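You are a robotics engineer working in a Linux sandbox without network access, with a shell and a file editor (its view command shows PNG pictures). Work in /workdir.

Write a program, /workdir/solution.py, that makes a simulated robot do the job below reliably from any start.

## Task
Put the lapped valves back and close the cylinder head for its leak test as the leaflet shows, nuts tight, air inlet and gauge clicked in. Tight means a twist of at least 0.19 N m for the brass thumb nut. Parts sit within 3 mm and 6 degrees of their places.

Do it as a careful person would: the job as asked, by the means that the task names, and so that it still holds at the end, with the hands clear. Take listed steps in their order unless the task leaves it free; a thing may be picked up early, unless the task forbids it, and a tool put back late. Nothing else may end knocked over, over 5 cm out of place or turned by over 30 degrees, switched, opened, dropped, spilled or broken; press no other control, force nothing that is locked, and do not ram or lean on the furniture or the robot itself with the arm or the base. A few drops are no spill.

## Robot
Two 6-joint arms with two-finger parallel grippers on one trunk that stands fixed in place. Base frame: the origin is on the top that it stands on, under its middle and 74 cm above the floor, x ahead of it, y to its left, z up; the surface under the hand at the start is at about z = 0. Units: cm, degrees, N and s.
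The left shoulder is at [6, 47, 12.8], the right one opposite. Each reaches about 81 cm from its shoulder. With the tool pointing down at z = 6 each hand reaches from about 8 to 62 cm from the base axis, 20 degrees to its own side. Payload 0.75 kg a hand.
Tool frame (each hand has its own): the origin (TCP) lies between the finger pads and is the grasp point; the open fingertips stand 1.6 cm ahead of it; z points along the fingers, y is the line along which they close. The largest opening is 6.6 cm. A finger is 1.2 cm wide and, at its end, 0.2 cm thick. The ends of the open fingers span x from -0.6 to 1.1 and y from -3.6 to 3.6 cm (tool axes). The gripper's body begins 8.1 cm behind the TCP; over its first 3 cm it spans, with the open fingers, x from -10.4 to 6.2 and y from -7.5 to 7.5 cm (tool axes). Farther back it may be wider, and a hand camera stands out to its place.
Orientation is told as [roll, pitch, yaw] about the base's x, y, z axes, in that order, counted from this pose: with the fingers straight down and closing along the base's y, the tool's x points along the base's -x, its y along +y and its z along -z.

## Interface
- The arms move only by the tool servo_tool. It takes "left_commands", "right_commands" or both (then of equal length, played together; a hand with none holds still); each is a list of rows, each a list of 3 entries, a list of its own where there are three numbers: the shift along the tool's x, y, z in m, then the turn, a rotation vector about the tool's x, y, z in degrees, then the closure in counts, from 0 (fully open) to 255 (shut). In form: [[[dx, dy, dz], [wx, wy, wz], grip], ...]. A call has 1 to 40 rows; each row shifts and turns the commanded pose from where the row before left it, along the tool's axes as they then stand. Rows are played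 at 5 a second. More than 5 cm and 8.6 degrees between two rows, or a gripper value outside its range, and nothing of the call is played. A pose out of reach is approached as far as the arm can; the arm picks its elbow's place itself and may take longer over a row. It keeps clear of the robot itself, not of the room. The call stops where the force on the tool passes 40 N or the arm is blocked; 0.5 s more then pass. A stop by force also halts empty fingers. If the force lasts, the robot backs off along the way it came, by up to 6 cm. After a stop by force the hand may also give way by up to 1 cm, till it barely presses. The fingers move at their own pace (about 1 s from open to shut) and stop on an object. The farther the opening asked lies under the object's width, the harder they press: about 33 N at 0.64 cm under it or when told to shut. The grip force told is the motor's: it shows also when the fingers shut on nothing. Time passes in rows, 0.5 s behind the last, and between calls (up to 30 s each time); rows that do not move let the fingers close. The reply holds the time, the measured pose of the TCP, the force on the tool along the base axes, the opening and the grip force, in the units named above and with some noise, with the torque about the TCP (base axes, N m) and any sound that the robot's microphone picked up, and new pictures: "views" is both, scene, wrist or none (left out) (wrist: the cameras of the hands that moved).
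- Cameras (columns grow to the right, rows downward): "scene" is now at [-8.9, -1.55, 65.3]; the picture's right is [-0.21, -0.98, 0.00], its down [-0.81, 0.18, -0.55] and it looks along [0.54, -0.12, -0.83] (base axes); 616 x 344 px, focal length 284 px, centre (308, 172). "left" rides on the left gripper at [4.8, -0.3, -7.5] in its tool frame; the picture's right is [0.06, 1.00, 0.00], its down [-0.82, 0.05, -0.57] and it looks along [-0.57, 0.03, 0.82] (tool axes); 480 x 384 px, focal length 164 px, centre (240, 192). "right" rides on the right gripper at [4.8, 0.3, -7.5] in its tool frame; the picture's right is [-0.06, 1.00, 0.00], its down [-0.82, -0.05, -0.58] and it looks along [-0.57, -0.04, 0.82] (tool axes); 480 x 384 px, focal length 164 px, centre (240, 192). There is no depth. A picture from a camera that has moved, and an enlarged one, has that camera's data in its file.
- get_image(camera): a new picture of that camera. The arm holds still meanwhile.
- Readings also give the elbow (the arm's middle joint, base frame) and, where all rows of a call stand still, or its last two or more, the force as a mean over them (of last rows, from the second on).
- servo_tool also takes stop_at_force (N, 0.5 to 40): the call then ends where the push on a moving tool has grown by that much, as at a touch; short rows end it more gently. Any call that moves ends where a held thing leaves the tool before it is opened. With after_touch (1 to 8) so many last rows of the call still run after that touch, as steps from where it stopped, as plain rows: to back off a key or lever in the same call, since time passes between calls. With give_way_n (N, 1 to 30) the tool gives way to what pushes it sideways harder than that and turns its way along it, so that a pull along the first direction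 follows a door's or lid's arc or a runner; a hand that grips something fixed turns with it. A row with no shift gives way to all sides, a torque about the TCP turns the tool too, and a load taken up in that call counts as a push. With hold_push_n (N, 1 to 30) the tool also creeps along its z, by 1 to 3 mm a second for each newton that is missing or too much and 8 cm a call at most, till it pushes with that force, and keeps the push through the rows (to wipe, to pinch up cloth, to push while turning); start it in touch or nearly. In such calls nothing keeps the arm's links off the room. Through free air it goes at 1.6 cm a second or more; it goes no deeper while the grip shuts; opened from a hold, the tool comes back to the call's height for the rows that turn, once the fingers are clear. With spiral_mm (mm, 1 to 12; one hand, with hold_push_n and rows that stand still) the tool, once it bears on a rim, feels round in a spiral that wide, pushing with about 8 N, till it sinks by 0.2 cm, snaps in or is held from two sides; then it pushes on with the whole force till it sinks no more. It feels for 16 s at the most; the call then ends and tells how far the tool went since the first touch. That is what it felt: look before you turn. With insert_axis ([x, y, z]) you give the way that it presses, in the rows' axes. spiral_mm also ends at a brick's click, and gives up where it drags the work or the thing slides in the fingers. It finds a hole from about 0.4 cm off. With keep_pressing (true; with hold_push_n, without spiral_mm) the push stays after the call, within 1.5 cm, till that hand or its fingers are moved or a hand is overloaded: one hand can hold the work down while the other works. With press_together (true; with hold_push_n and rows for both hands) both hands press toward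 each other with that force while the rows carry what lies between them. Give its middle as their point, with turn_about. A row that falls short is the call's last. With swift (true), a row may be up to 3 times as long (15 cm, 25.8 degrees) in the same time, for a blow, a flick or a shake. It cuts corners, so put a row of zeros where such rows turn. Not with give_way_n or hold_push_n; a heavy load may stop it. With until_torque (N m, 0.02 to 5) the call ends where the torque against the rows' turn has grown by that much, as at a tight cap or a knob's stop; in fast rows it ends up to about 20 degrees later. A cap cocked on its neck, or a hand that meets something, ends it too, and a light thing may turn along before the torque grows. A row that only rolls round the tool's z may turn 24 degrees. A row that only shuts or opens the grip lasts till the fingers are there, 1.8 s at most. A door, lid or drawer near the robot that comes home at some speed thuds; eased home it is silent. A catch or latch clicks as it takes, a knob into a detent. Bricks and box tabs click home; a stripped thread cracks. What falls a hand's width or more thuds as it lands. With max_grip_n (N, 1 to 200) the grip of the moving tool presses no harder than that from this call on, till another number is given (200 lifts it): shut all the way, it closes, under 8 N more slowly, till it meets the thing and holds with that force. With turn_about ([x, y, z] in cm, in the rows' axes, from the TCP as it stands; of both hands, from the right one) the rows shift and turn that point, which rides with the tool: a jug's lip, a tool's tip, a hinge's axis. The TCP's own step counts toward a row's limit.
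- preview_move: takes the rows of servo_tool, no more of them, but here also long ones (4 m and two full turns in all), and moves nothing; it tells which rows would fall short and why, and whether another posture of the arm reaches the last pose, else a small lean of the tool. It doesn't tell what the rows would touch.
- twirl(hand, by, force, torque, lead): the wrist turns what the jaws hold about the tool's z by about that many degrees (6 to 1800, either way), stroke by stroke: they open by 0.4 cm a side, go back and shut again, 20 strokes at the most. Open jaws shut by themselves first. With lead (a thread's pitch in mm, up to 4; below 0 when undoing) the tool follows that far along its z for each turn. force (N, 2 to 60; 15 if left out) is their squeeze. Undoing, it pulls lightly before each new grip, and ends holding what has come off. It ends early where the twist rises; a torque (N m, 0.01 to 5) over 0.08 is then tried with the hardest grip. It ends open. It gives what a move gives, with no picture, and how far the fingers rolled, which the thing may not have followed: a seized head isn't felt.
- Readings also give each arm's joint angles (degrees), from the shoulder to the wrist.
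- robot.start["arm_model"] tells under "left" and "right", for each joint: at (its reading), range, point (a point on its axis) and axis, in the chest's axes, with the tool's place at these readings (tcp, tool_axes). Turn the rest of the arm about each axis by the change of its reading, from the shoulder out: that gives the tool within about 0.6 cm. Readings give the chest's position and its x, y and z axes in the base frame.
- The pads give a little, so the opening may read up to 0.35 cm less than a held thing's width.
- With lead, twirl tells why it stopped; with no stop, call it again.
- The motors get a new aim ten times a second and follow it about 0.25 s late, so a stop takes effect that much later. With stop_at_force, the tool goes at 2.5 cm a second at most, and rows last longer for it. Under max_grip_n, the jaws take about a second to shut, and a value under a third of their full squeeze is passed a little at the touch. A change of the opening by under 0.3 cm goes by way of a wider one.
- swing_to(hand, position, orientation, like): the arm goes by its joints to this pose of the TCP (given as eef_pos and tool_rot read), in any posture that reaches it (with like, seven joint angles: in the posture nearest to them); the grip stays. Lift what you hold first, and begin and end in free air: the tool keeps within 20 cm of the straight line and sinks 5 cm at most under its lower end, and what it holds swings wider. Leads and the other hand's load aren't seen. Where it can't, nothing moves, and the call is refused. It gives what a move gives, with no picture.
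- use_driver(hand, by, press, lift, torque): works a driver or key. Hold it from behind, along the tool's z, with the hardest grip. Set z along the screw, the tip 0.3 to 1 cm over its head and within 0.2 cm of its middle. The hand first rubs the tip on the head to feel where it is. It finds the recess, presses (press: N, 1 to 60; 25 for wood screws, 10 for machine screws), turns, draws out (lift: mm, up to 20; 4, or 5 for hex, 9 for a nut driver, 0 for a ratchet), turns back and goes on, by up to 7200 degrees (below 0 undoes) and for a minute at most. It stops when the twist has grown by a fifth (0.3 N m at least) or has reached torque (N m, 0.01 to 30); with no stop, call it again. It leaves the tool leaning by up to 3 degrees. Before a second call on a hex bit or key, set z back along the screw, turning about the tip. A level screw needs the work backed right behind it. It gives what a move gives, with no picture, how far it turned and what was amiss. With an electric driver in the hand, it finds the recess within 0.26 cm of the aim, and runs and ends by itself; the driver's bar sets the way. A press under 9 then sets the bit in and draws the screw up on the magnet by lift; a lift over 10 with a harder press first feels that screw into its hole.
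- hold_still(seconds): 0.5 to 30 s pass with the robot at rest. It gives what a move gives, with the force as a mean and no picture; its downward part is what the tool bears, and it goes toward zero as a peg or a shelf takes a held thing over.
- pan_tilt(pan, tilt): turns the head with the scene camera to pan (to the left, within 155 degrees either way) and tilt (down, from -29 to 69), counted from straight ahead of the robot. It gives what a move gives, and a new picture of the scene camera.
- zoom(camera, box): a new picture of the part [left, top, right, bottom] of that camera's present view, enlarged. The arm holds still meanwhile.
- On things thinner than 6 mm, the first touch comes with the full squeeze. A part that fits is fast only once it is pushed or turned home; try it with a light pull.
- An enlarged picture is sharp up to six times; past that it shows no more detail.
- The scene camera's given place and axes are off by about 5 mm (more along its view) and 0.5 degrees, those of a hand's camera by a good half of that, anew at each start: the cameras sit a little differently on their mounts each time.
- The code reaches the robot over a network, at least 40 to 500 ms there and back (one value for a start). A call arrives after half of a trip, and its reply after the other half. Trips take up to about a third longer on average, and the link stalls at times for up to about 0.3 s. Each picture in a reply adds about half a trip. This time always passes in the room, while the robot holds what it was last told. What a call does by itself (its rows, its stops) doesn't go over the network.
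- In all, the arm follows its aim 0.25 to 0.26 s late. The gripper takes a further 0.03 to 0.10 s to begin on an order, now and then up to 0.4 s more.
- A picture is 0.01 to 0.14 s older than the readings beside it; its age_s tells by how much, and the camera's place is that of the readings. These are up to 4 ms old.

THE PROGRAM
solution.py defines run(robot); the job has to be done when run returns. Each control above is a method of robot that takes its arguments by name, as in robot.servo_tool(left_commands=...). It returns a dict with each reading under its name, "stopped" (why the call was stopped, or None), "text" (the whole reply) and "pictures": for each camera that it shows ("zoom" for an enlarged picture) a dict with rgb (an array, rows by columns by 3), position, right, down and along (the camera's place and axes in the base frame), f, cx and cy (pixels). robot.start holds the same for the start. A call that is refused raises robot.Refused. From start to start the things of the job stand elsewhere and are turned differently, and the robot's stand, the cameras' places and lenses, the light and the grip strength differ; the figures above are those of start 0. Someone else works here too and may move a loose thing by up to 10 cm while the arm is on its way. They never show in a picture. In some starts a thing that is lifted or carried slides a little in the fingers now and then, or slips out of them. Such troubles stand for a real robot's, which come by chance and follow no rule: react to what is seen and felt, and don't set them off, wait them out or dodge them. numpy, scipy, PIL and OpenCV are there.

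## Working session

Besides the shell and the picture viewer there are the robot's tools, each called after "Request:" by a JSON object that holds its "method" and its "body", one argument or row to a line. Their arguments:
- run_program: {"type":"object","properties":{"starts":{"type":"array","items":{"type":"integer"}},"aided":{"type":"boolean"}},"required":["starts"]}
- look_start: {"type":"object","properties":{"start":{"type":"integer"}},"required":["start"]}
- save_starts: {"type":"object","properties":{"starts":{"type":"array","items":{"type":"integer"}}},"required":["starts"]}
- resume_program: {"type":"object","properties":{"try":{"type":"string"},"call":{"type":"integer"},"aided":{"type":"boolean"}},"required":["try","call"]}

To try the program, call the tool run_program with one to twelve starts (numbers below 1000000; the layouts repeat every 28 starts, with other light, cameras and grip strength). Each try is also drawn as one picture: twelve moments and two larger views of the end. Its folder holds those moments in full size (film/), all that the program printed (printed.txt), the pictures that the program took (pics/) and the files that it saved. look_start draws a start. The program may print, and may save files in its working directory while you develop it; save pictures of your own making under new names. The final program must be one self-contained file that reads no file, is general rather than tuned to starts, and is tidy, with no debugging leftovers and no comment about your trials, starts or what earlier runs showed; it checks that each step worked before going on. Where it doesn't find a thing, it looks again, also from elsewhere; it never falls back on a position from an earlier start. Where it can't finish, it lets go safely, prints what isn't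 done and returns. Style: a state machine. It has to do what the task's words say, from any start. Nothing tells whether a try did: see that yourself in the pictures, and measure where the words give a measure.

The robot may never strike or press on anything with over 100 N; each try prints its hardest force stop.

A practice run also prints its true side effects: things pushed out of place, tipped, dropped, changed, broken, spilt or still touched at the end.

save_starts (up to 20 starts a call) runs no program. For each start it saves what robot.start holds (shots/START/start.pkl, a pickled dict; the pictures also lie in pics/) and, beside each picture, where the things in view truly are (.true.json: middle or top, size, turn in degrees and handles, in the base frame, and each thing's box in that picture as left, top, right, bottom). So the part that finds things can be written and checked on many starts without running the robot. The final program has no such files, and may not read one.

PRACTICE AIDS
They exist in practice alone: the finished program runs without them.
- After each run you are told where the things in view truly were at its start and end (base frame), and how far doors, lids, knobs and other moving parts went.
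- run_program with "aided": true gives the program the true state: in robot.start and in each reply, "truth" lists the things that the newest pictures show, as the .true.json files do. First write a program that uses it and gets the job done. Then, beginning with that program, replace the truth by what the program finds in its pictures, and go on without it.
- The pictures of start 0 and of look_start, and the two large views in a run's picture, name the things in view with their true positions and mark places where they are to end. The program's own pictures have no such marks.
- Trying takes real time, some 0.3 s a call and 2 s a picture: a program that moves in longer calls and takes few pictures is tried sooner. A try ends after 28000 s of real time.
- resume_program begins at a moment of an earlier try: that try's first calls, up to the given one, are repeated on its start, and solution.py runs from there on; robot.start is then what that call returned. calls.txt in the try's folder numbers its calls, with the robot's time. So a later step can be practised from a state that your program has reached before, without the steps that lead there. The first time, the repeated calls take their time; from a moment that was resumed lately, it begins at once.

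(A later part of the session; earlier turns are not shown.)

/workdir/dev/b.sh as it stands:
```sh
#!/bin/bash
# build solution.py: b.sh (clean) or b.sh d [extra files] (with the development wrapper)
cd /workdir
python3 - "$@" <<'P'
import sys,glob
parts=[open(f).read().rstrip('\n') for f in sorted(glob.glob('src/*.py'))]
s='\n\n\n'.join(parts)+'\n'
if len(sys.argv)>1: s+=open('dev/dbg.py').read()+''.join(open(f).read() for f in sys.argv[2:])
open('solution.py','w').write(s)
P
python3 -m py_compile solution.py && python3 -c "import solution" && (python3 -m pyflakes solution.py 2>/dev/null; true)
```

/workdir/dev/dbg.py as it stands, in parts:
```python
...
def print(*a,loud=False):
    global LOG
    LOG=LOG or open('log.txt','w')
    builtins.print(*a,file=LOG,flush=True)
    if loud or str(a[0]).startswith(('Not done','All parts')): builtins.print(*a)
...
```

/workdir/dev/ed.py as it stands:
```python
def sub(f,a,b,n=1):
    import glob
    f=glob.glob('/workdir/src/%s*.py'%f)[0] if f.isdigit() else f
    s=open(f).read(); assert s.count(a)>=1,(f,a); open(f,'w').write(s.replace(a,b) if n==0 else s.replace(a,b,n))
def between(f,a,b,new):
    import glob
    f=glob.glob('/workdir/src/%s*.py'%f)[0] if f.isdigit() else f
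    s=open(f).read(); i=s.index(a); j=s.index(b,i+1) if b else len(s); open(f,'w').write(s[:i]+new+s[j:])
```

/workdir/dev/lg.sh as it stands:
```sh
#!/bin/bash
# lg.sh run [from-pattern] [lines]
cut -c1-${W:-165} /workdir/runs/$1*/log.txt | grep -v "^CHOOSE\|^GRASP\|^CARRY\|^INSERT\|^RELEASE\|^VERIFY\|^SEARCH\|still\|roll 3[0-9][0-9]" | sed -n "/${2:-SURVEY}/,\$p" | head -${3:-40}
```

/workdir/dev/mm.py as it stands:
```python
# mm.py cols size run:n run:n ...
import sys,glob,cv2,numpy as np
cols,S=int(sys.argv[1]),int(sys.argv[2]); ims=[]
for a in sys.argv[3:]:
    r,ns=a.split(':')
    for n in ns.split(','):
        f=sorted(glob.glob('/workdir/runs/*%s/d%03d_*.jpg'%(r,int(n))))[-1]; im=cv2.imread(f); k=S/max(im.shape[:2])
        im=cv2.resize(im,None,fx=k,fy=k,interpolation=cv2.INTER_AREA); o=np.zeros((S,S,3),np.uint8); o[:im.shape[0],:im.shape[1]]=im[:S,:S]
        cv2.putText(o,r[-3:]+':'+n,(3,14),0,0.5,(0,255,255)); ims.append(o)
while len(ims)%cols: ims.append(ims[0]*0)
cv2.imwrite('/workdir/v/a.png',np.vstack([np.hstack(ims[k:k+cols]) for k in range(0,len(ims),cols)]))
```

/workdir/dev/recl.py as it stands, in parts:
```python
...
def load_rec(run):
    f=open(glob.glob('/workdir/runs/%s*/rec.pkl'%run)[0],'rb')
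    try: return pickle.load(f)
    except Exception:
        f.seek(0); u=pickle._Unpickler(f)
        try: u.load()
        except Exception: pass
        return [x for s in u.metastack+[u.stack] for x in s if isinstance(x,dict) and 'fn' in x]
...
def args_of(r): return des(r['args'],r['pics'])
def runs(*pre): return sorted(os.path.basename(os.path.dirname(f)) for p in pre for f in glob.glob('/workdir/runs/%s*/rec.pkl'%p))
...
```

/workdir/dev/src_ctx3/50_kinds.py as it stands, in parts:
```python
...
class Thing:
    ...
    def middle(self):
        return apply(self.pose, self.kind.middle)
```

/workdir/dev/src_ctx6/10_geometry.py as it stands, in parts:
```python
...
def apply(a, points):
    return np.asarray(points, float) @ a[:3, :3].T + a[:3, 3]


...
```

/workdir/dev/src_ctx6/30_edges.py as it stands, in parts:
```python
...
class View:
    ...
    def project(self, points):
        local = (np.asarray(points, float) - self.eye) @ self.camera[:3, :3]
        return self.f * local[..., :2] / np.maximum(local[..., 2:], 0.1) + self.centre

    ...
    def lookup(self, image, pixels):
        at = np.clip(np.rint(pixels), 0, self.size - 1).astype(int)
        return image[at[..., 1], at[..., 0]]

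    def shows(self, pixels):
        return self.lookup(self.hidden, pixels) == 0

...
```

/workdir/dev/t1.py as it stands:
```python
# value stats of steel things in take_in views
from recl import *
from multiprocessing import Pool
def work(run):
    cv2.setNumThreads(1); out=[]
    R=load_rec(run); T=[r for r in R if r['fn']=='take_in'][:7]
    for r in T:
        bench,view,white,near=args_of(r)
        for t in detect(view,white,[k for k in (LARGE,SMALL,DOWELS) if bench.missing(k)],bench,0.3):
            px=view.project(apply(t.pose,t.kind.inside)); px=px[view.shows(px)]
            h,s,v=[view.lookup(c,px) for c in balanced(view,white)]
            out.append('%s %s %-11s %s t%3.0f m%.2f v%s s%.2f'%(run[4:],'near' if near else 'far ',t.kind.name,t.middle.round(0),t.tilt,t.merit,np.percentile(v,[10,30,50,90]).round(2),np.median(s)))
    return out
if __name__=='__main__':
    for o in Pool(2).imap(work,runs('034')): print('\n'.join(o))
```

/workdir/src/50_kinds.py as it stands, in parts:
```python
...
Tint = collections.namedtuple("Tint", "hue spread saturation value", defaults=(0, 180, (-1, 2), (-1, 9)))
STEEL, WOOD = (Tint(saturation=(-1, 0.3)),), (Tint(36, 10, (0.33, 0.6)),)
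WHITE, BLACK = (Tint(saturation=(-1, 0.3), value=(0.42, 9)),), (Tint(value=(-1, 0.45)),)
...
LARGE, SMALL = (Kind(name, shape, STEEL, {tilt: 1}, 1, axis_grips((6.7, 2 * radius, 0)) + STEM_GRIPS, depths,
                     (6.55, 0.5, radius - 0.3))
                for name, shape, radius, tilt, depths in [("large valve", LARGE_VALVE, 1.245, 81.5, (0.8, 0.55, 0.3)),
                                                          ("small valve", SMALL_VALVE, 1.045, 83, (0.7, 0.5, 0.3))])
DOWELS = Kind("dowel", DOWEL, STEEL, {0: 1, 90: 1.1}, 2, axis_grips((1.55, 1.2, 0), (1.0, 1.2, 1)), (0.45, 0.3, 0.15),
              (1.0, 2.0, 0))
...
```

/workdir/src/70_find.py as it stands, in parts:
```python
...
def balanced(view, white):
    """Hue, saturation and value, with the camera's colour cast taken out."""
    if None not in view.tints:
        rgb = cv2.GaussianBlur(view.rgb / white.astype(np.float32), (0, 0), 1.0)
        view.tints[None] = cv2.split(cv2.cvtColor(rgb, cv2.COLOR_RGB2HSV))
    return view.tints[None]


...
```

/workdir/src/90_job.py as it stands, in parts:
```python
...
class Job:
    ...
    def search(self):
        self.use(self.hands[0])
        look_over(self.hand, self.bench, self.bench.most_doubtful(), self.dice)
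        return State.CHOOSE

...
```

```bash
cd /workdir/dev && cat > t2.py <<'E'
# value stats of real steel things in close looks
from recl import *
from multiprocessing import Pool
def work(run):
    cv2.setNumThreads(1); out=[]
    R=load_rec(run)
    for k,r in enumerate(R[:-1]):
        if r['fn']!='see_part' or R[k+1]['fn']!='see_part_again': continue
        hand,bench,thing=args_of(r)
        if thing.kind not in (LARGE,SMALL,DOWELS): continue
        try: h2,b2,t,view=args_of(R[k+1])
        except Exception as e: continue
        px=view.project(apply(t.pose,t.kind.inside)); px=px[view.shows(px)]
        if len(px)<3: continue
        h,s,v=[view.lookup(c,px) for c in balanced(view,hand.white)]
        out.append((float((v<1.08).mean()),'%s %-11s %s t%3.0f m%.2f v%s s%.2f'%(run,t.kind.name,t.middle.round(0),t.tilt,t.merit,np.percentile(v,[10,30,50,90]).round(2),np.median(s))))
    return out
if __name__=='__main__':
    O=sorted(x for o in Pool(2).imap(work,runs('032','033','034')) for x in o)
    print(len(O))
    for f,s in O[:22]: print('%.2f'%f,s)
E
python3 t2.py
```

```text
136
0.54 034_start218 small valve [ 53. -18.   1.] t 83 m0.88 v[0.64 1.03 1.07 1.21] s0.13
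0.58 033_start170 dowel       [ 17. -22.   1.] t 90 m0.89 v[0.49 0.57 0.74 1.51] s0.04
0.62 034_start218 small valve [ 53. -22.   1.] t 83 m0.91 v[0.45 1.03 1.04 1.25] s0.13
0.67 032_start153 dowel       [39. -7.  1.] t  0 m1.14 v[0.16 0.29 0.56 1.6 ] s0.18
0.67 034_start218 small valve [ 53. -18.   1.] t 83 m0.92 v[0.6  0.96 1.   1.12] s0.13
0.71 032_start144 dowel       [44.  5.  1.] t  0 m1.17 v[0.18 0.26 0.28 1.36] s0.53
0.71 033_start168 dowel       [ 32. -29.   2.] t 90 m0.92 v[0.64 0.69 0.77 1.49] s0.05
0.71 033_start191 dowel       [13. -3.  1.] t 90 m0.89 v[0.52 0.58 0.73 1.3 ] s0.05
0.75 032_start148 dowel       [20. 21.  1.] t  0 m1.09 v[0.29 0.38 0.42 1.2 ] s0.16
0.75 033_start168 dowel       [  7. -23.   1.] t 90 m0.89 v[0.43 0.48 0.61 1.41] s0.05
0.75 033_start177 dowel       [ 37. -15.   1.] t  0 m1.18 v[0.13 0.27 0.35 1.37] s0.19
0.75 033_start184 dowel       [ 17. -17.   1.] t  0 m1.29 v[0.25 0.29 0.3  1.71] s0.20
0.75 034_start218 dowel       [20. 15.  2.] t  0 m1.00 v[0.47 0.58 0.67 1.36] s0.31
0.79 032_start145 dowel       [46. -1.  1.] t  0 m1.23 v[0.05 0.17 0.22 1.36] s0.45
0.79 032_start150 dowel       [ 42. -22.   1.] t  0 m1.15 v[0.08 0.2  0.22 1.2 ] s0.44
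0.79 033_start168 dowel       [ 32. -24.   1.] t  0 m1.27 v[0.13 0.24 0.32 1.47] s0.38
0.79 033_start170 dowel       [ 11. -23.   1.] t  0 m1.47 v[0.09 0.15 0.15 1.39] s0.22
0.79 033_start184 dowel       [19.  7.  1.] t  0 m1.46 v[0.27 0.28 0.29 1.77] s0.20
0.79 033_start184 dowel       [23.  1.  2.] t  0 m1.18 v[0.31 0.4  0.43 1.57] s0.40
0.79 033_start187 dowel       [ 7. -7.  1.] t  0 m1.37 v[0.26 0.3  0.32 1.46] s0.14
0.79 033_start187 dowel       [28. -0.  1.] t  0 m1.20 v[0.24 0.27 0.28 1.42] s0.43
0.79 033_start187 dowel       [29.  0.  1.] t  0 m1.28 v[0.26 0.29 0.3  1.41] s0.42
```

```bash
cd /workdir/dev && python3 - <<'E'
from ed import *
sub('50','STEEL, WOOD = (Tint(saturation=(-1, 0.3)),),','STEEL, WOOD = (Tint(saturation=(-1, 0.3), value=(-1, 1.03)),),')
E
python3 t1.py > /tmp/t1b.txt; wc -l /tmp/t1.txt /tmp/t1b.txt; grep -E "\[ ?5[2-9]\." /tmp/t1b.txt | cut -c1-110; python3 - <<'E'
import re
def rd(f): return {l[:l.index(' t',25)].replace('large','').replace('small',''):float(re.search(r' m(\d\.\d+)',l).group(1)) for l in open(f) if l.strip()}
a,b=rd('/tmp/t1.txt'),rd('/tmp/t1b.txt')
for k in sorted(set(a)|set(b)):
    if abs(a.get(k,0)-b.get(k,0))>0.03: print(k,a.get(k),b.get(k))
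E
cd ..; dev/lg.sh 034_start210 "plan gauge" 60 | cut -c1-200
```

```text
  67 /tmp/t1.txt
  47 /tmp/t1b.txt
 114 total
start198 near  valve [ 55. -22.   1.] 0.31 None
start198 near dowel       [ 39. -14.   1.] 0.32 None
start199 far   valve [ 45. -23.   1.] 0.56 0.52
start199 far   valve [16. -4.  1.] 0.57 0.53
start202 far   valve [ 54. -10.   1.] 0.37 None
start202 far  dowel       [ 21. -16.   1.] 0.43 None
start208 far  dowel       [40.  1.  1.] 0.32 None
start208 near  valve [ 53. -13.   1.] 0.33 None
start208 near  valve [47. -4.  1.] 0.49 0.42
start208 near dowel       [ 33. -20.   1.] 0.52 0.44
start208 near dowel       [ 37. -14.   1.] 0.71 0.64
start210 far   valve [ 14. -17.   1.] 0.5 0.47
start210 far   valve [31. 14.  1.] 0.48 None
start210 far   valve [32. 14.  1.] None 0.41
start210 far  dowel       [ 49. -35.   1.] 0.46 None
start211 near  valve [ 54. -23.   1.] 0.4 None
start211 near  valve [ 54. -26.   1.] 0.38 None
start214 far   valve [ 48. -18.   1.] 0.39 None
start214 near dowel       [ 37. -22.   1.] 0.37 None
start218 far   valve [ 53. -25.   1.] 0.3 None
start218 far  dowel       [20. 15.  2.] 0.63 0.57
start218 near  valve [ 43. -27.   1.] None 0.32
start218 near  valve [ 53. -10.   1.] 0.35 None
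start218 near  valve [ 53. -12.   1.] 0.31 None
start218 near  valve [ 53. -18.   1.] 0.38 None
start218 near  valve [ 53. -22.   1.] 0.51 None
start218 near dowel       [ 41. -34.   1.] 0.64 None
start218 near dowel       [ 45. -32.   1.] 0.36 None
start218 near dowel       [ 46. -32.   1.] 0.3 None
start218 near dowel       [ 48. -20.   1.] 0.51 None
start218 near dowel       [ 48. -23.   1.] 0.3 None
   plan gauge [43.05 -32.85 2.50] -> gauge right lean 0 z4.0 depth 0.80 cost 0.7
APPROACH t=1033 c=571 real=958
   look gauge d [-0.01 -0.02 0.06] z 2.56 tilt 0 merit 0.57 d91
   look2 True [-0.00 0.01 -0.03] 0.57  true[-0.04 0.96 -0.02] d92
   at [0.16 -0.15 0.04] [2.30 0.50 5.00]
   held [-0.07 0.06 0.33] [-0.19 -0.29 -0.00] 0.29 gap 3.35  true[-0.12 1.03 -1.76] d93
   text: ["right joints allow a turn about the tool's z of: [180.0, -170.0]", 'stopped in row 1 (right hand): the held thing left the tool; the commanded pose is now
carry: stopped in row 1 (right hand): the held thing left the tool; the commanded pose is now the measured one
RECOVER t=1045 c=580 real=965
   seen gauge [42.82 -32.38 2.50] t0 0.75 leaf 54.6 d94
   plan gauge [42.82 -32.38 2.50] -> gauge right lean 0 z4.0 depth 0.80 cost 0.7
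APPROACH t=1052 c=585 real=974
   HEARD : thud
   look: NOT FOUND gauge [42.82 -32.38 2.50]  true[-1.82 -3.92 -1.00] d95
   seen gauge [40.03 -40.26 1.57] t62 0.71 leaf 54.6 d96
   plan gauge [40.03 -40.26 1.57] -> gauge right lean -30 z4.0 depth 0.40 cost 2.7
APPROACH t=1063 c=589 real=986
   look gauge d [-0.00 0.05 0.03] z 1.60 tilt 62 merit 0.68 d97
   look2 True [0.00 -0.01 0.01] 0.68  true[-0.03 0.92 -0.10] d98
   at [0.19 -0.06 -0.08] [-0.30 -0.90 5.30]
   held [-0.02 0.01 0.04] [-0.81 -0.04 0.47] 0.70 gap 4.07  true[-0.09 0.96 -0.11] d99
   held [0.00 -0.00 0.01] [-0.03 0.04 0.02] 0.67 gap 4.07  true[-0.03 1.10 0.02] d100
   site [0.01 -0.05 -0.00 0.10 -0.13 -0.03] 0.60 n468 d101
   trim [-0.04 -0.01 1.42] tilt 0.4 F [9.30 8.70 1.30] 
   sunk [-0.01 -0.00 0.89] tilt 0.2 F [-3.00 -5.90 4.70] 
   sunk [0.03 -0.06 0.30] tilt 1.1 F [-0.40 -4.00 2.20] 
CLICK t=1100 c=608 real=1008
   down 0.2 [0.00 -0.05 0.20] tilt 0.2 F [9.10 8.70 1.50] 
   down -0.3 [0.02 -0.06 0.01] tilt 0.3 F [2.00 -1.40 6.80]  snap
   fitted [0.01 -0.09 0.08 -0.31 -0.12 0.00] 0.63  true[-0.06 1.08 -0.03] d102
Fitted: gauge
FINISH t=1105 c=613 real=1014
All parts are fitted.
```

```bash
cd /workdir && python3 dev/mm.py 3 420 034_start210:92,93,94,95,96,97; grep -n "carry: " -B12 runs/034_start210/log.txt | grep -E "plan|held|text" | cut -c1-330
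```

```text
141-   plan thumb nut [44.09 -40.59 1.60] -> thumb nut 1 right lean 0 z2.6 depth 0.55 cost 0.0
147-   held [-0.04 0.00 0.01] [0.07 0.09 -0.00] 0.78 gap 2.26  true[-0.09 0.93 0.05] d40
149-   text: ["right joints allow a turn about the tool's z of: [170.0, -170.0]", 'stopped in row 8 (right hand): the held thing left the tool; the commanded pose is now the measured one'] [40.25 -31.39 14.01] [25.65 6.34 98.84 0.48 75.69 3.93] [-5.60 -4.10 0.00]
150:carry: stopped in row 8 (right hand): the held thing left the tool; the commanded pose is now the measured one
153-   plan thumb nut [46.06 -20.91 1.60] -> thumb nut 1 right lean 0 z2.6 depth 0.55 cost 0.0
160-   held [-0.07 0.00 0.02] [-0.00 0.15 -0.00] 0.78 gap 2.23  true[-0.04 0.95 0.02] d43
162-   text: ["right joints allow a turn about the tool's z of: [160.0, -180.0]", 'stopped in row 8 (right hand): the held thing left the tool; the commanded pose is now the measured one'] [43.14 -20.23 13.80] [36.49 22.51 75.81 0.64 83.10 9.01] [-10.70 -7.70 -2.40]
163:carry: stopped in row 8 (right hand): the held thing left the tool; the commanded pose is now the measured one
167-   plan thumb nut [4.81 -30.05 1.60] -> thumb nut 1 right lean 0 z2.6 depth 0.55 cost 0.0
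173-   held [0.01 0.01 -0.01] [1.22 0.05 0.00] 0.64 gap 2.26  true[-0.12 1.07 0.04] d46
175-   text: ["right joints allow a turn about the tool's z of: [160.0, -180.0]", 'stopped in row 8 (right hand): the held thing left the tool; the commanded pose is now the measured one'] [7.21 -26.43 13.88] [87.25 -24.61 131.21 0.07 73.80 10.23] [0.10 8.70 2.80]
176:carry: stopped in row 8 (right hand): the held thing left the tool; the commanded pose is now the measured one
471-   plan gauge [43.05 -32.85 2.50] -> gauge right lean 0 z4.0 depth 0.80 cost 0.7
477-   held [-0.07 0.06 0.33] [-0.19 -0.29 -0.00] 0.29 gap 3.35  true[-0.12 1.03 -1.76] d93
479-   text: ["right joints allow a turn about the tool's z of: [180.0, -170.0]", 'stopped in row 1 (right hand): the held thing left the tool; the commanded pose is now the measured one'] [43.51 -32.37 7.37] [22.29 14.88 100.42 0.63 65.05 -5.37] [3.20 2.20 4.10]
480:carry: stopped in row 1 (right hand): the held thing left the tool; the commanded pose is now the measured one
```

View /workdir/v/a.png

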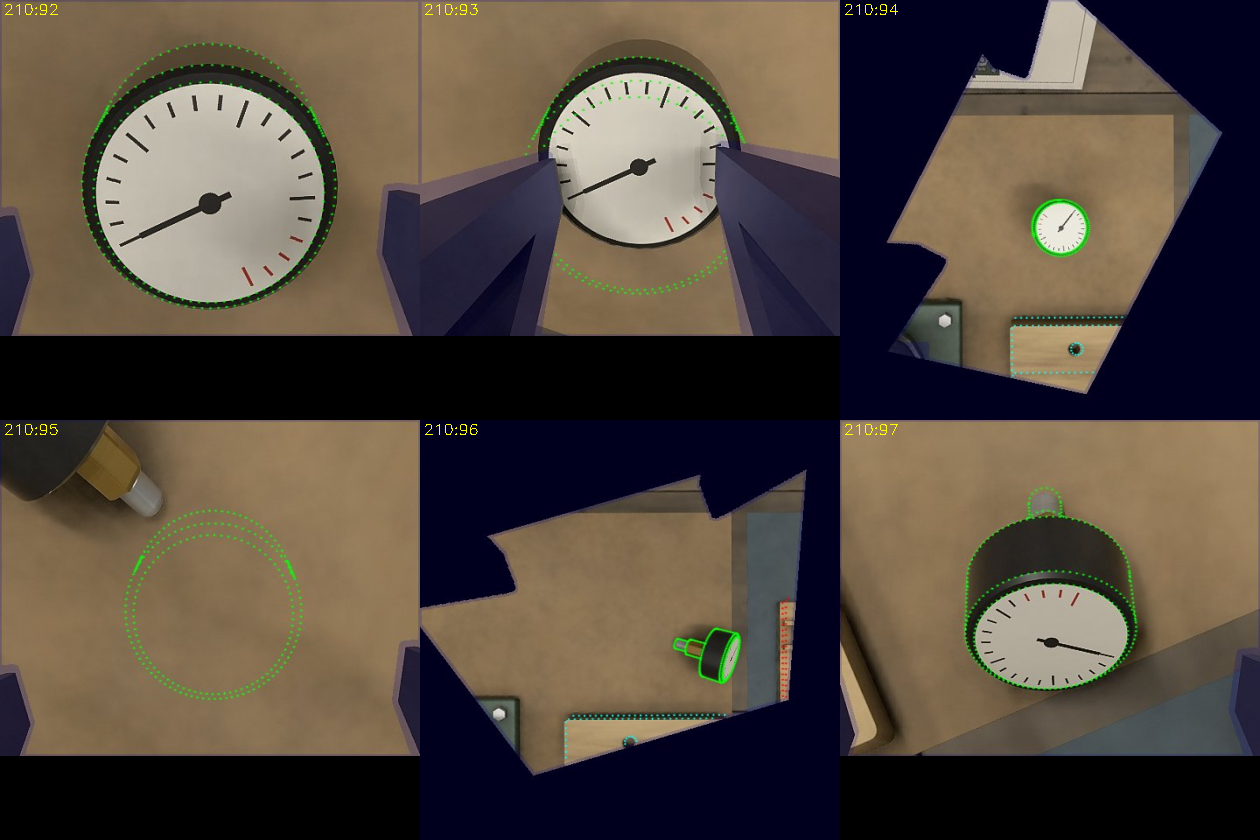

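```bash
cd /workdir && cat > dev/sum.sh <<'E'
#!/bin/bash
for d in /workdir/runs/$1_*; do L=$d/log.txt; echo "== ${d##*/}: $(grep -c '^SEARCH' $L) search, $(grep -c '^INSERT' $L) insert, $(grep -c '^VERIFY' $L) verify, $(grep -c '^SET_DOWN' $L) setdown, $(grep -c '^TIGHTEN' $L) tighten, $(tail -2 $L | head -1)"; grep -E "NOT FOUND|look2 False|GAP WRONG|HEARD|REFUSED|^[a-z_]+: " $L | cut -c1-110; done
E
chmod +x dev/sum.sh; dev/b.sh d
```

```text
(no output)
```

Request:
{"method": "run_program", "body": {
  "starts": [196,205,207,212,213,215,216,217],
  "aided": true
}}

```text
start 196: the program ran to its end; ended at 802 s after 469 calls; force stops 0; side effects: none; picture: runs/035_start196/film.png
truly, at the start (base frame, cm): large lapped valve middle [8.8, -13.3, 0.7], turned -26.0 degrees; small lapped valve middle [13.6, -4.0, 0.6], turned -72.0 degrees; hollow dowel middle [31.6, -24.6, 1.0], turned 115.0 degrees; red rubber seal middle [37.5, 8.8, 1.4], turned -70.0 degrees; blue test plate middle [44.9, -36.4, 1.4], turned 127.0 degrees; brass thumb nut middle [7.1, -30.8, 1.6], turned -78.0 degrees; brass thumb nut middle [13.3, -36.4, 1.6], turned 76.0 degrees; brass thumb nut middle [49.3, -14.9, 1.6], turned -113.0 degrees; brass thumb nut middle [39.7, -21.3, 1.6], turned -100.0 degrees; yellow air inlet middle [37.0, -26.7, 2.2], turned 5.0 degrees; pressure gauge middle [19.7, -21.6, 2.5], turned 121.0 degrees; white roller middle [32.3, -48.6, 1.6], turned -180.0 degrees; black lamp surround middle [46.5, 46.0, 0.7], turned -90.0 degrees; new blue roller middle [23.3, -48.6, 1.6], turned -180.0 degrees; long reflector middle [36.5, 39.4, 1.0], turned -90.0 degrees; nut board middle [27.3, -34.6, 0.9], turned -90.0 degrees
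truly, at the end (base frame, cm): red rubber seal middle [28.6, -14.0, 10.3], turned -90.0 degrees; blue test plate middle [28.6, -13.9, 11.9], turned -90.0 degrees; brass thumb nut middle [25.6, -18.1, 13.3], turned -141.0 degrees; brass thumb nut middle [25.6, -11.7, 13.3], turned 24.0 degrees; brass thumb nut middle [31.6, -11.9, 13.3], turned 108.0 degrees; brass thumb nut middle [31.6, -17.8, 13.3], turned -62.0 degrees; yellow air inlet middle [28.5, -16.8, 14.4], turned 49.0 degrees; pressure gauge middle [28.5, -13.4, 14.7], turned 151.0 degrees; new blue roller middle [23.3, -57.4, 1.6], turned -180.0 degrees; new blue roller middle [23.3, -53.0, 1.6], turned -180.0 degrees; white roller middle [32.3, -57.4, 1.6], turned -180.0 degrees; spacer ring middle [26.5, -68.0, 0.6], turned -90.0 degrees; white roller middle [32.3, -53.0, 1.6], turned -180.0 degrees; new blue roller middle [23.3, -48.6, 1.6], turned -180.0 degrees; pulley nut middle [33.0, -68.0, 0.7], turned -90.0 degrees; roller board middle [32.3, -53.0, 0.5], turned -90.0 degrees
All parts are fitted.

start 205: the program ran to its end; ended at 738 s after 448 calls; force stops 0; side effects: none; picture: runs/035_start205/film.png
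truly, at the start (base frame, cm): large lapped valve middle [6.3, -16.1, 0.7], turned 64.0 degrees; small lapped valve middle [10.2, -2.4, 0.6], turned 135.0 degrees; hollow dowel middle [12.1, 7.0, 1.0], turned 26.0 degrees; hollow dowel middle [45.4, -14.9, 1.0], turned -75.0 degrees; red rubber seal middle [41.9, 7.2, 1.4], turned -77.0 degrees; blue test plate middle [45.3, -34.4, 1.4], turned -166.0 degrees; brass thumb nut middle [12.2, -31.3, 1.6], turned 74.0 degrees; brass thumb nut middle [25.0, -51.1, 2.2], turned -179.0 degrees; brass thumb nut middle [50.5, -42.8, 1.6], turned 80.0 degrees; brass thumb nut middle [27.8, -33.0, 2.4], turned 180.0 degrees; yellow air inlet middle [17.7, -39.3, 2.2], turned 140.0 degrees; pressure gauge middle [41.4, -5.6, 2.5], turned 121.0 degrees; black lamp surround middle [46.5, 46.0, 0.7], turned -90.0 degrees; long reflector middle [36.5, 39.4, 1.0], turned -90.0 degrees; worn brown roller middle [38.0, -51.8, 1.6], turned 174.0 degrees; white roller middle [29.1, -50.9, 1.6], turned 174.0 degrees
truly, at the end (base frame, cm): red rubber seal middle [28.6, -14.0, 10.3], turned -90.0 degrees; blue test plate middle [28.6, -13.9, 11.9], turned -90.0 degrees; brass thumb nut middle [25.6, -11.7, 13.3], turned 10.0 degrees; brass thumb nut middle [31.6, -11.9, 13.3], turned -138.0 degrees; brass thumb nut middle [31.6, -17.8, 13.3], turned -93.0 degrees; brass thumb nut middle [25.6, -18.1, 13.3], turned 164.0 degrees; yellow air inlet middle [28.6, -16.8, 14.4], turned 124.0 degrees; pressure gauge middle [28.6, -13.4, 14.7], turned -136.0 degrees; white roller middle [28.2, -59.7, 1.6], turned 174.0 degrees; new blue roller middle [19.2, -58.7, 1.6], turned 174.0 degrees; white roller middle [28.6, -55.3, 1.6], turned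 174.0 degrees; new blue roller middle [19.7, -54.3, 1.6], turned 174.0 degrees; spacer ring middle [26.5, -68.0, 0.6], turned -90.0 degrees; white roller middle [29.1, -50.9, 1.6], turned 174.0 degrees; new blue roller middle [20.1, -50.0, 1.6], turned 174.0 degrees; roller board middle [28.6, -55.3, 0.5], turned -96.0 degrees
All parts are fitted.

start 207: the program ran to its end; ended at 967 s after 585 calls; force stops 0; side effects: none; picture: runs/035_start207/film.png
truly, at the start (base frame, cm): large lapped valve middle [12.3, 9.5, 0.7], turned 50.0 degrees; small lapped valve middle [12.4, -6.9, 0.6], turned 148.0 degrees; hollow dowel middle [40.6, -7.3, 1.0], turned -90.0 degrees; hollow dowel middle [42.5, -0.9, 1.0], turned 162.0 degrees; red rubber seal middle [38.6, 7.6, 1.4], turned -90.0 degrees; blue test plate middle [41.4, -32.9, 1.4], turned -73.0 degrees; brass thumb nut middle [50.4, -24.7, 1.6], turned 8.0 degrees; brass thumb nut middle [7.4, -29.4, 1.6], turned -22.0 degrees; brass thumb nut middle [52.1, -41.1, 1.6], turned -89.0 degrees; brass thumb nut middle [45.3, -13.6, 1.6], turned 94.0 degrees; yellow air inlet middle [41.3, -15.8, 2.2], turned 15.0 degrees; pressure gauge middle [48.7, -5.3, 2.5], turned -152.0 degrees; valve block middle [21.2, 7.9, 1.6], turned -62.0 degrees; seal rest middle [38.3, 6.6, 0.6], turned -90.0 degrees; nut board middle [27.3, -34.6, 0.9], turned -90.0 degrees; orange indicator bulb middle [30.5, 22.0, 2.9], turned -90.0 degrees
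truly, at the end (base frame, cm): large lapped valve middle [29.7, -14.9, 6.0], turned -165.0 degrees; small lapped valve middle [27.0, -14.9, 6.0], turned -141.0 degrees; hollow dowel middle [25.6, -18.1, 10.5], turned -77.0 degrees; red rubber seal middle [28.6, -14.0, 10.3], turned -90.0 degrees; blue test plate middle [28.6, -14.0, 11.9], turned -90.0 degrees; brass thumb nut middle [25.6, -11.7, 13.3], turned -45.0 degrees; brass thumb nut middle [31.6, -11.9, 13.3], turned -87.0 degrees; brass thumb nut middle [31.6, -17.8, 13.3], turned -138.0 degrees; brass thumb nut middle [25.6, -18.1, 13.3], turned 73.0 degrees; yellow air inlet middle [28.6, -16.9, 14.4], turned 31.0 degrees; pressure gauge middle [28.6, -13.5, 14.7], turned 134.0 degrees; new blue roller middle [23.3, -57.4, 1.6], turned -180.0 degrees; new blue roller middle [23.3, -53.0, 1.6], turned -180.0 degrees; white roller middle [32.3, -57.4, 1.6], turned -180.0 degrees; spacer ring middle [26.5, -68.0, 0.6], turned -90.0 degrees; white roller middle [32.3, -53.0, 1.6], turned -180.0 degrees
All parts are fitted.

start 212: the program ran to its end; ended at 935 s after 608 calls; force stops 2, the hardest at 56 N; side effects: none; picture: runs/035_start212/film.png
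truly, at the start (base frame, cm): large lapped valve middle [13.0, -4.9, 0.7], turned -141.0 degrees; small lapped valve middle [29.3, 6.5, 0.6], turned -35.0 degrees; hollow dowel middle [20.1, 5.4, 1.0], turned -69.0 degrees; red rubber seal middle [41.5, -3.3, 1.4], turned -64.0 degrees; blue test plate middle [43.4, -44.3, 1.4], turned -171.0 degrees; brass thumb nut middle [10.8, -26.4, 1.6], turned -5.0 degrees; brass thumb nut middle [16.3, -25.9, 1.6], turned -145.0 degrees; brass thumb nut middle [43.9, -29.7, 1.6], turned -122.0 degrees; brass thumb nut middle [38.0, -34.6, 1.6], turned 106.0 degrees; pressure gauge middle [49.0, -21.2, 2.5], turned -84.0 degrees; nut board middle [27.3, -44.6, 0.9], turned -90.0 degrees; white roller middle [32.3, -58.6, 1.6], turned -180.0 degrees; new blue roller middle [23.3, -58.6, 1.6], turned -180.0 degrees; worn brown roller middle [41.3, -58.6, 1.6], turned -180.0 degrees; white roller middle [32.3, -63.0, 1.6], turned -180.0 degrees; long reflector middle [36.5, 29.4, 1.0], turned -90.0 degrees
truly, at the end (base frame, cm): small lapped valve middle [27.0, -24.9, 6.0], turned -61.0 degrees; hollow dowel middle [31.6, -21.8, 10.5], turned -33.0 degrees; red rubber seal middle [28.6, -24.0, 10.3], turned -90.0 degrees; blue test plate middle [28.6, -23.9, 11.9], turned -90.0 degrees; brass thumb nut middle [25.6, -28.1, 13.3], turned -67.0 degrees; brass thumb nut middle [31.6, -27.8, 13.3], turned 27.0 degrees; brass thumb nut middle [31.6, -21.9, 13.3], turned -126.0 degrees; brass thumb nut middle [25.6, -21.7, 13.3], turned 116.0 degrees; yellow air inlet middle [28.6, -26.8, 14.4], turned -127.0 degrees; pressure gauge middle [28.6, -23.4, 14.7], turned -39.0 degrees; new blue roller middle [23.3, -63.0,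 1.6], turned -180.0 degrees; new blue roller middle [23.3, -58.6, 1.6], turned -180.0 degrees; new blue roller middle [23.3, -67.4, 1.6], turned -180.0 degrees; white roller middle [32.3, -63.0, 1.6], turned -180.0 degrees; white roller middle [32.3, -58.6, 1.6], turned -180.0 degrees; white roller middle [32.3, -67.4, 1.6], turned -180.0 degrees
All parts are fitted.

start 213: the program ran to its end; ended at 829 s after 452 calls; force stops 0; side effects: none; picture: runs/035_start213/film.png
truly, at the start (base frame, cm): large lapped valve middle [49.4, 10.1, 0.7], turned 39.0 degrees; small lapped valve middle [11.7, -3.4, 0.6], turned 84.0 degrees; red rubber seal middle [38.0, 1.7, 1.4], turned -90.0 degrees; blue test plate middle [43.2, -25.6, 1.4], turned -170.0 degrees; brass thumb nut middle [43.8, -36.3, 1.6], turned -26.0 degrees; brass thumb nut middle [10.6, -16.3, 1.6], turned -18.0 degrees; brass thumb nut middle [17.4, -27.0, 1.6], turned -7.0 degrees; brass thumb nut middle [11.7, -23.4, 1.6], turned 47.0 degrees; yellow air inlet middle [41.5, -47.8, 2.2], turned 174.0 degrees; pressure gauge middle [38.2, -9.1, 2.5], turned 109.0 degrees; black lamp surround middle [46.5, 41.0, 0.7], turned -90.0 degrees; worn brown roller middle [41.3, -53.6, 1.6], turned 180.0 degrees; white roller middle [32.3, -53.6, 1.6], turned 180.0 degrees; nut board middle [27.3, -39.6, 0.9], turned -90.0 degrees; long reflector middle [36.5, 34.4, 1.0], turned -90.0 degrees; worn brown roller middle [41.3, -58.0, 1.6], turned 180.0 degrees
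truly, at the end (base frame, cm): large lapped valve middle [29.7, -19.9, 6.0], turned -170.0 degrees; red rubber seal middle [28.6, -19.0, 10.3], turned -90.0 degrees; blue test plate middle [28.6, -19.0, 11.9], turned -90.0 degrees; brass thumb nut middle [25.6, -16.7, 13.3], turned -62.0 degrees; brass thumb nut middle [31.6, -16.9, 13.3], turned -93.0 degrees; brass thumb nut middle [31.6, -22.8, 13.3], turned -12.0 degrees; brass thumb nut middle [25.6, -23.1, 13.3], turned 1.0 degrees; yellow air inlet middle [28.5, -21.9, 14.4], turned -172.0 degrees; pressure gauge middle [28.5, -18.5, 14.7], turned 34.0 degrees; new blue roller middle [23.3, -62.4, 1.6], turned 180.0 degrees; new blue roller middle [23.3, -58.0, 1.6], turned 180.0 degrees; new blue roller middle [23.3, -53.6, 1.6], turned 180.0 degrees; white roller middle [32.3, -62.4, 1.6], turned 180.0 degrees; white roller middle [32.3, -58.0, 1.6], turned 180.0 degrees; white roller middle [32.3, -53.6, 1.6], turned 180.0 degrees; roller board middle [32.3, -58.0, 0.5], turned -90.0 degrees
All parts are fitted.

start 215: the program ran to its end; ended at 984 s after 669 calls; force stops 0; side effects: none; picture: runs/035_start215/film.png
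truly, at the start (base frame, cm): large lapped valve middle [5.8, -17.3, 0.7], turned 91.0 degrees; small lapped valve middle [13.8, 8.5, 0.7], turned 171.0 degrees; hollow dowel middle [29.3, 0.1, 1.0], turned 157.0 degrees; red rubber seal middle [38.4, 10.6, 1.4], turned -86.0 degrees; blue test plate middle [43.5, -15.6, 1.4], turned -63.0 degrees; brass thumb nut middle [22.7, -0.5, 1.6], turned -11.0 degrees; brass thumb nut middle [27.1, -43.7, 1.6], turned -165.0 degrees; brass thumb nut middle [15.1, -35.9, 1.6], turned 162.0 degrees; brass thumb nut middle [11.7, -11.1, 1.6], turned 77.0 degrees; yellow air inlet middle [40.8, -0.9, 2.2], turned -8.0 degrees; pressure gauge middle [49.8, -39.6, 2.5], turned 174.0 degrees; nut board middle [27.3, -34.6, 0.9], turned -90.0 degrees; white roller middle [32.3, -48.6, 1.6], turned 180.0 degrees; long reflector middle [36.5, 39.4, 1.0], turned -90.0 degrees; worn brown roller middle [41.3, -48.6, 1.6], turned 180.0 degrees; new blue roller middle [23.3, -48.6, 1.6], turned 180.0 degrees
truly, at the end (base frame, cm): red rubber seal middle [28.5, -14.0, 10.3], turned -90.0 degrees; blue test plate middle [28.5, -13.9, 11.9], turned -90.0 degrees; brass thumb nut middle [31.6, -17.8, 13.3], turned -32.0 degrees; brass thumb nut middle [25.6, -18.1, 13.3], turned -148.0 degrees; brass thumb nut middle [25.6, -11.7, 13.3], turned 103.0 degrees; brass thumb nut middle [31.6, -11.9, 13.3], turned 89.0 degrees; yellow air inlet middle [28.5, -16.8, 14.4], turned -67.0 degrees; pressure gauge middle [28.5, -13.4, 14.7], turned -170.0 degrees; new blue roller middle [23.3, -57.4, 1.6], turned 180.0 degrees; new blue roller middle [23.3, -53.0, 1.6], turned 180.0 degrees; white roller middle [32.3, -57.4, 1.6], turned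 180.0 degrees; spacer ring middle [26.5, -68.0, 0.6], turned -90.0 degrees; white roller middle [32.3, -53.0, 1.6], turned 180.0 degrees; new blue roller middle [23.3, -48.6, 1.6], turned 180.0 degrees; pulley nut middle [33.0, -68.0, 0.7], turned -90.0 degrees; roller board middle [32.3, -53.0, 0.5], turned -90.0 degrees
All parts are fitted.

start 216: the program ran to its end; ended at 835 s after 482 calls; force stops 0; side effects: none; picture: runs/035_start216/film.png
truly, at the start (base frame, cm): large lapped valve middle [19.7, 9.4, 1.2], turned -130.0 degrees; small lapped valve middle [48.5, -1.9, 0.6], turned 6.0 degrees; hollow dowel middle [14.1, 3.4, 1.0], turned 94.0 degrees; red rubber seal middle [41.0, 10.0, 1.4], turned -71.0 degrees; blue test plate middle [47.1, -37.6, 1.4], turned 101.0 degrees; brass thumb nut middle [43.5, -17.8, 1.6], turned -3.0 degrees; brass thumb nut middle [37.2, -38.4, 1.6], turned -24.0 degrees; brass thumb nut middle [34.2, -24.5, 1.6], turned -103.0 degrees; brass thumb nut middle [11.7, -8.9, 1.6], turned -61.0 degrees; yellow air inlet middle [40.1, -9.4, 2.2], turned -22.0 degrees; pressure gauge middle [12.8, -26.8, 2.5], turned -164.0 degrees; valve block middle [24.8, 6.5, 1.6], turned -90.0 degrees; nut board middle [27.3, -34.6, 0.9], turned -90.0 degrees; clear stop bulb middle [25.0, 22.0, 3.1], turned -90.0 degrees; orange indicator bulb middle [30.5, 22.0, 2.9], turned -90.0 degrees; seal rest middle [41.1, 8.9, 0.6], turned -71.0 degrees
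truly, at the end (base frame, cm): large lapped valve middle [29.6, -14.9, 6.0], turned -32.0 degrees; small lapped valve middle [27.1, -14.9, 6.0], turned 149.0 degrees; hollow dowel middle [25.6, -18.1, 10.5], turned 107.0 degrees; red rubber seal middle [28.6, -14.0, 10.3], turned -90.0 degrees; blue test plate middle [28.6, -13.9, 11.9], turned -90.0 degrees; brass thumb nut middle [25.6, -11.7, 13.3], turned -38.0 degrees; brass thumb nut middle [25.6, -18.1, 13.3], turned -11.0 degrees; brass thumb nut middle [31.6, -17.8, 13.3], turned 163.0 degrees; brass thumb nut middle [31.6, -11.9, 13.3], turned -110.0 degrees; yellow air inlet middle [28.6, -16.8, 14.4], turned -23.0 degrees; pressure gauge middle [28.6, -13.4, 14.7], turned -89.0 degrees; new blue roller middle [23.3, -57.4, 1.6], turned -180.0 degrees; new blue roller middle [23.3, -53.0, 1.6], turned -180.0 degrees; white roller middle [32.3, -57.4, 1.6], turned -180.0 degrees; spacer ring middle [26.5, -68.0, 0.6], turned -90.0 degrees; white roller middle [32.3, -53.0, 1.6], turned -180.0 degrees
All parts are fitted.

start 217: the program ran to its end; ended at 1004 s after 515 calls; force stops 0; side effects: none; picture: runs/035_start217/film.png
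truly, at the start (base frame, cm): large lapped valve middle [8.5, 7.1, 0.7], turned -109.0 degrees; small lapped valve middle [10.0, -8.2, 0.6], turned -173.0 degrees; hollow dowel middle [32.8, 0.8, 1.0], turned 143.0 degrees; hollow dowel middle [22.5, 11.8, 1.8], turned -153.0 degrees; red rubber seal middle [38.1, 11.4, 1.4], turned -92.0 degrees; blue test plate middle [46.1, -38.1, 1.4], turned -58.0 degrees; brass thumb nut middle [44.1, -15.6, 1.6], turned 52.0 degrees; brass thumb nut middle [14.4, -32.2, 1.6], turned 158.0 degrees; brass thumb nut middle [8.3, -20.0, 1.6], turned -88.0 degrees; brass thumb nut middle [19.8, -17.2, 1.6], turned -145.0 degrees; yellow air inlet middle [18.7, -31.9, 2.2], turned 66.0 degrees; pressure gauge middle [36.0, -36.8, 2.5], turned 89.0 degrees; valve block middle [25.7, 8.4, 1.6], turned -93.0 degrees; seal rest middle [37.8, 10.4, 0.6], turned -92.0 degrees; clear stop bulb middle [25.0, 22.0, 3.1], turned -90.0 degrees; orange indicator bulb middle [30.5, 22.0, 2.9], turned -90.0 degrees
truly, at the end (base frame, cm): hollow dowel middle [25.6, -18.0, 10.5], turned 70.0 degrees; hollow dowel middle [31.6, -11.9, 10.5], turned 104.0 degrees; red rubber seal middle [28.5, -14.0, 10.3], turned -90.0 degrees; blue test plate middle [28.6, -13.9, 11.9], turned -90.0 degrees; brass thumb nut middle [25.6, -11.7, 13.3], turned -135.0 degrees; brass thumb nut middle [31.6, -11.9, 13.3], turned 121.0 degrees; brass thumb nut middle [25.6, -18.1, 13.3], turned -151.0 degrees; brass thumb nut middle [31.6, -17.8, 13.3], turned 102.0 degrees; yellow air inlet middle [28.5, -16.8, 14.4], turned 80.0 degrees; pressure gauge middle [28.6, -13.4, 14.7], turned 43.0 degrees; new blue roller middle [23.3, -57.4, 1.6], turned 180.0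 degrees; new blue roller middle [23.3, -53.0, 1.6], turned 180.0 degrees; white roller middle [32.3, -57.4, 1.6], turned 180.0 degrees; spacer ring middle [26.5, -68.0, 0.6], turned -90.0 degrees; white roller middle [32.3, -53.0, 1.6], turned 180.0 degrees; new blue roller middle [23.3, -48.6, 1.6], turned 180.0 degrees
All parts are fitted.
```

```bash
cd /workdir && dev/sum.sh 035
```

```text
== 035_start196: 16 search, 12 insert, 12 verify, 1 setdown, 4 tighten, FINISH t=796 c=467 real=846
== 035_start205: 1 search, 13 insert, 12 verify, 0 setdown, 5 tighten, FINISH t=728 c=446 real=769
== 035_start207: 3 search, 12 insert, 12 verify, 1 setdown, 8 tighten, FINISH t=960 c=583 real=1053
== 035_start212: 1 search, 12 insert, 12 verify, 1 setdown, 10 tighten, FINISH t=929 c=606 real=1064
   GAP WRONG
tighten: stopped in row 2 (right hand): the held thing left the tool; the commanded pose is now the measured o
screw: stopped in row 8 (right hand): the force on the tool passed its limit at 56 N (the readings are from af
screw: stopped in row 2 (right hand): the force on the tool passed its limit at 40 N (the readings are from af
== 035_start213: 3 search, 12 insert, 12 verify, 1 setdown, 4 tighten, FINISH t=823 c=450 real=826
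screw: stopped in row 13 (right hand): the held thing left the tool; the commanded pose is now the measured on
== 035_start215: 2 search, 12 insert, 12 verify, 0 setdown, 14 tighten, FINISH t=978 c=667 real=1138
   look: NOT FOUND thumb nut [11.83 -10.41 1.60]  true[5.07 5.91 -0.00] d38
== 035_start216: 1 search, 12 insert, 12 verify, 1 setdown, 4 tighten, FINISH t=824 c=480 real=828
== 035_start217: 1 search, 12 insert, 12 verify, 1 setdown, 4 tighten, FINISH t=997 c=513 real=976
```

```bash
cd /workdir && grep -n "" runs/035_start212/log.txt | sed -n '/tighten: stopped/,+0p' | cut -c1-20; awk '/plan thumb nut/{c++} c>=1' runs/035_start212/log.txt | grep -n -B42 -A32 "tighten: stopped" | cut -d- -f2- | cut -c1-250 | grep -v still
```

```text
354:tighten: stopped
   roll 3 q5 -138.4 tip [0.04 -0.01 2.39] tw 0.30 gap 2.26 24N [-2.50 -3.00 0.00] 
   roll 3 q5 -134.5 tip [0.04 -0.01 2.39] tw 0.29 gap 2.27 24N [-3.40 -2.80 -0.60] 
   roll 3 q5 -130.6 tip [0.05 -0.01 2.39] tw 0.22 gap 2.27 24N [-0.50 -0.70 0.70] 
   roll 3 q5 -127.1 tip [0.05 -0.01 2.39] tw 0.18 gap 2.26 24N [-0.10 -1.10 0.30] 
RELEASE t=586 c=380 real=687
   line off [-0.06 0.13 0.57 -0.74 -0.41 -0.18] lag [0.00 -0.55 -0.57 -0.01 0.01 0.00] [0.15 0.67 0.52 0.11 0.25 0.14]
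VERIFY t=588 c=382 real=689
   fitted [-0.04 0.01 -0.06 -0.19 0.15 0.00] 0.67  true[0.79 -0.24 0.08] d55
Fitted: thumb nut 2
CHOOSE t=588 c=383 real=690
   plan thumb nut [37.28 -34.35 1.60] -> thumb nut 3 right lean 0 z2.6 depth 0.55 cost 0.2
APPROACH t=588 c=383 real=691
   look thumb nut d [0.02 -0.02 -0.13] z 1.47 tilt 0 merit 0.77 d56
   look2 True [0.01 0.01 -0.01] 0.69  true[0.70 -0.24 0.15] d57
GRASP t=597 c=388 real=696
   at [0.04 -0.02 -0.08] [1.90 0.20 4.80]
   held [-0.12 -0.02 -0.05] [0.25 0.14 0.00] 0.75 gap 2.28  true[0.79 -0.17 0.10] d58
CARRY t=599 c=391 real=699
   held [0.01 0.00 -0.01] [-0.04 0.04 0.00] 0.70 gap 2.28  true[0.70 -0.20 0.07] d59
   site [0.05 -0.04 0.04 0.01 0.02 -0.08] 0.55 n275 d60
INSERT t=603 c=394 real=703
   trim [0.02 -0.00 1.07] tilt 0.2 F [3.40 3.40 1.80] 
   sunk [-0.03 -0.06 0.90] tilt 0.8 F [-1.70 -3.30 3.30] 
   sunk [0.03 -0.06 0.66] tilt 1.2 F [-3.40 -5.90 5.80] 
SCREW t=608 c=400 real=707
   roll 125 q5 159.9 tip [0.02 -0.03 2.32] tw 0.01 gap 2.28 24N [-1.70 -6.30 8.50] 
   roll 319 q5 159.6 tip [0.02 -0.02 2.52] tw -0.03 gap 2.27 11N [0.60 1.90 -0.40] 
   roll 319 q5 159.7 tip [0.05 0.08 2.35] tw -0.03 gap 2.29 11N [-0.40 -1.90 2.60] 
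   roll 320 q5 159.6 tip [-0.01 -0.11 2.40] tw 0.00 gap 2.29 14N [7.10 7.80 2.00] 
   roll 319 q5 159.2 tip [0.06 0.08 2.20] tw -0.02 gap 2.26 12N [-2.10 -5.80 0.50] 
   roll 320 q5 159.3 tip [0.02 0.01 2.37] tw 0.06 gap 2.27 13N [3.30 3.10 -3.10] 
   roll 319 q5 159.1 tip [0.06 0.04 2.14] tw 0.01 gap 2.29 11N [-3.80 -6.10 -2.70] 
   roll 319 q5 109.9 tip [-0.78 0.84 2.42] tw -0.01 gap 2.07 2N [1.30 1.80 -2.70] STOP
TIGHTEN t=672 c=422 real=757
   roll 3 q5 112.8 tip [-0.94 1.26 2.52] tw -0.03 gap 0.00 17N [0.60 2.70 1.20] STOP
   text: ["right joints allow a turn about the tool's z of: [60.0, -280.0]", 'stopped in row 2 (right hand): the held thing left the tool; the commanded pose is now the measured one'] [23.95 -20.33 15.86] [54.86 -5.53 109.59 -1.03 74.84 112.81] [0.60
194:tighten: stopped in row 2 (right hand): the held thing left the tool; the commanded pose is now the measured one
RECOVER t=673 c=423 real=760
SCREW t=674 c=424 real=761
   text: ["right joints allow a turn about the tool's z of: [170.0, -170.0]", 'stops so far: 1, the hardest at 56 N', 'stopped in row 8 (right hand): the force on the tool passed its limit at 56 N (the readings are from after the stop); the commanded
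screw: stopped in row 8 (right hand): the force on the tool passed its limit at 56 N (the readings are from after the stop); the commanded pose is now the measured one
RECOVER t=677 c=425 real=764
SCREW t=678 c=426 real=765
   line off [1.65 -2.07 -2.34 3.62 5.84 0.21] lag [0.00 -0.44 -0.61 -0.01 0.04 0.00] [0.14 0.60 0.48 0.11 0.26 0.14]
   text: ["right joints allow a turn about the tool's z of: [330.0, -10.0]", 'stops so far: 2, the hardest at 56 N', 'stopped in row 2 (right hand): the force on the tool passed its limit at 40 N (the readings are from after the stop); the commanded 
screw: stopped in row 2 (right hand): the force on the tool passed its limit at 40 N (the readings are from after the stop); the commanded pose is now the measured one
RECOVER t=681 c=428 real=769
SCREW t=682 c=429 real=771
   line off [0.05 0.21 0.63 -0.79 -1.35 0.13] lag [0.00 -0.43 -0.61 -0.01 0.04 0.00] [0.14 0.60 0.48 0.11 0.26 0.14]
   roll 318 q5 -50.4 tip [0.17 -1.23 1.65] tw -0.04 gap 1.86 1N [-1.40 -1.20 -0.30] STOP
TIGHTEN t=689 c=434 real=780
   roll 3 q5 -48.2 tip [0.17 -1.40 1.67] tw 0.20 gap 1.58 24N [-3.10 -1.90 4.20] 
   roll 3 q5 -44.6 tip [0.09 -1.48 1.68] tw 0.14 gap 1.41 24N [-5.20 -7.00 3.40] 
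   roll 3 q5 -41.3 tip [0.01 -1.53 1.67] tw 0.15 gap 1.33 24N [-4.00 -4.60 8.30] 
   roll 3 q5 -37.5 tip [-0.09 -1.57 1.68] tw 0.18 gap 1.23 24N [-6.40 -8.10 6.40] 
SCREW t=694 c=438 real=788
   line off [-0.22 0.07 0.53 -0.63 -1.19 5.04] lag [0.00 -0.48 -0.58 -0.01 0.04 0.00] [0.14 0.58 0.49 0.10 0.26 0.15]
   line off [0.18 -0.08 -0.10 0.13 0.34 4.95] lag [0.00 -0.47 -0.60 -0.01 0.04 0.00] [0.14 0.59 0.48 0.10 0.26 0.16]
   line off [-0.02 0.09 0.01 0.02 0.18 4.45] lag [0.00 -0.48 -0.60 -0.01 0.04 0.00] [0.14 0.58 0.47 0.10 0.26 0.17]
   line off [-0.01 -0.02 0.01 0.23 -0.05 4.16] lag [0.00 -0.49 -0.59 -0.01 0.04 0.00] [0.14 0.58 0.47 0.09 0.26 0.17]
   roll 312 q5 -78.8 tip [0.19 -0.22 2.15] tw -0.15 gap 2.25 11N [3.40 2.20 2.70] STOP
TIGHTEN t=702 c=444 real=800
   roll 3 q5 -158.1 tip [0.01 -0.03 2.52] tw 0.15 gap 2.27 24N [6.70 4.50 -0.30] 
   roll 3 q5 -154.4 tip [0.06 -0.01 2.52] tw 0.13 gap 2.26 24N [5.40 5.50 0.50] 
   roll 3 q5 -150.9 tip [0.02 -0.02 2.52] tw 0.11 gap 2.26 25N [7.20 7.70 -0.20] 
   roll 3 q5 -147.1 tip [0.01 -0.03 2.53] tw 0.14 gap 2.26 24N [5.50 5.50 -0.40] 
   roll 3 q5 -144.1 tip [-0.02 -0.04 2.53] tw 0.26 gap 2.23 24N [4.70 2.70 0.40] 
```

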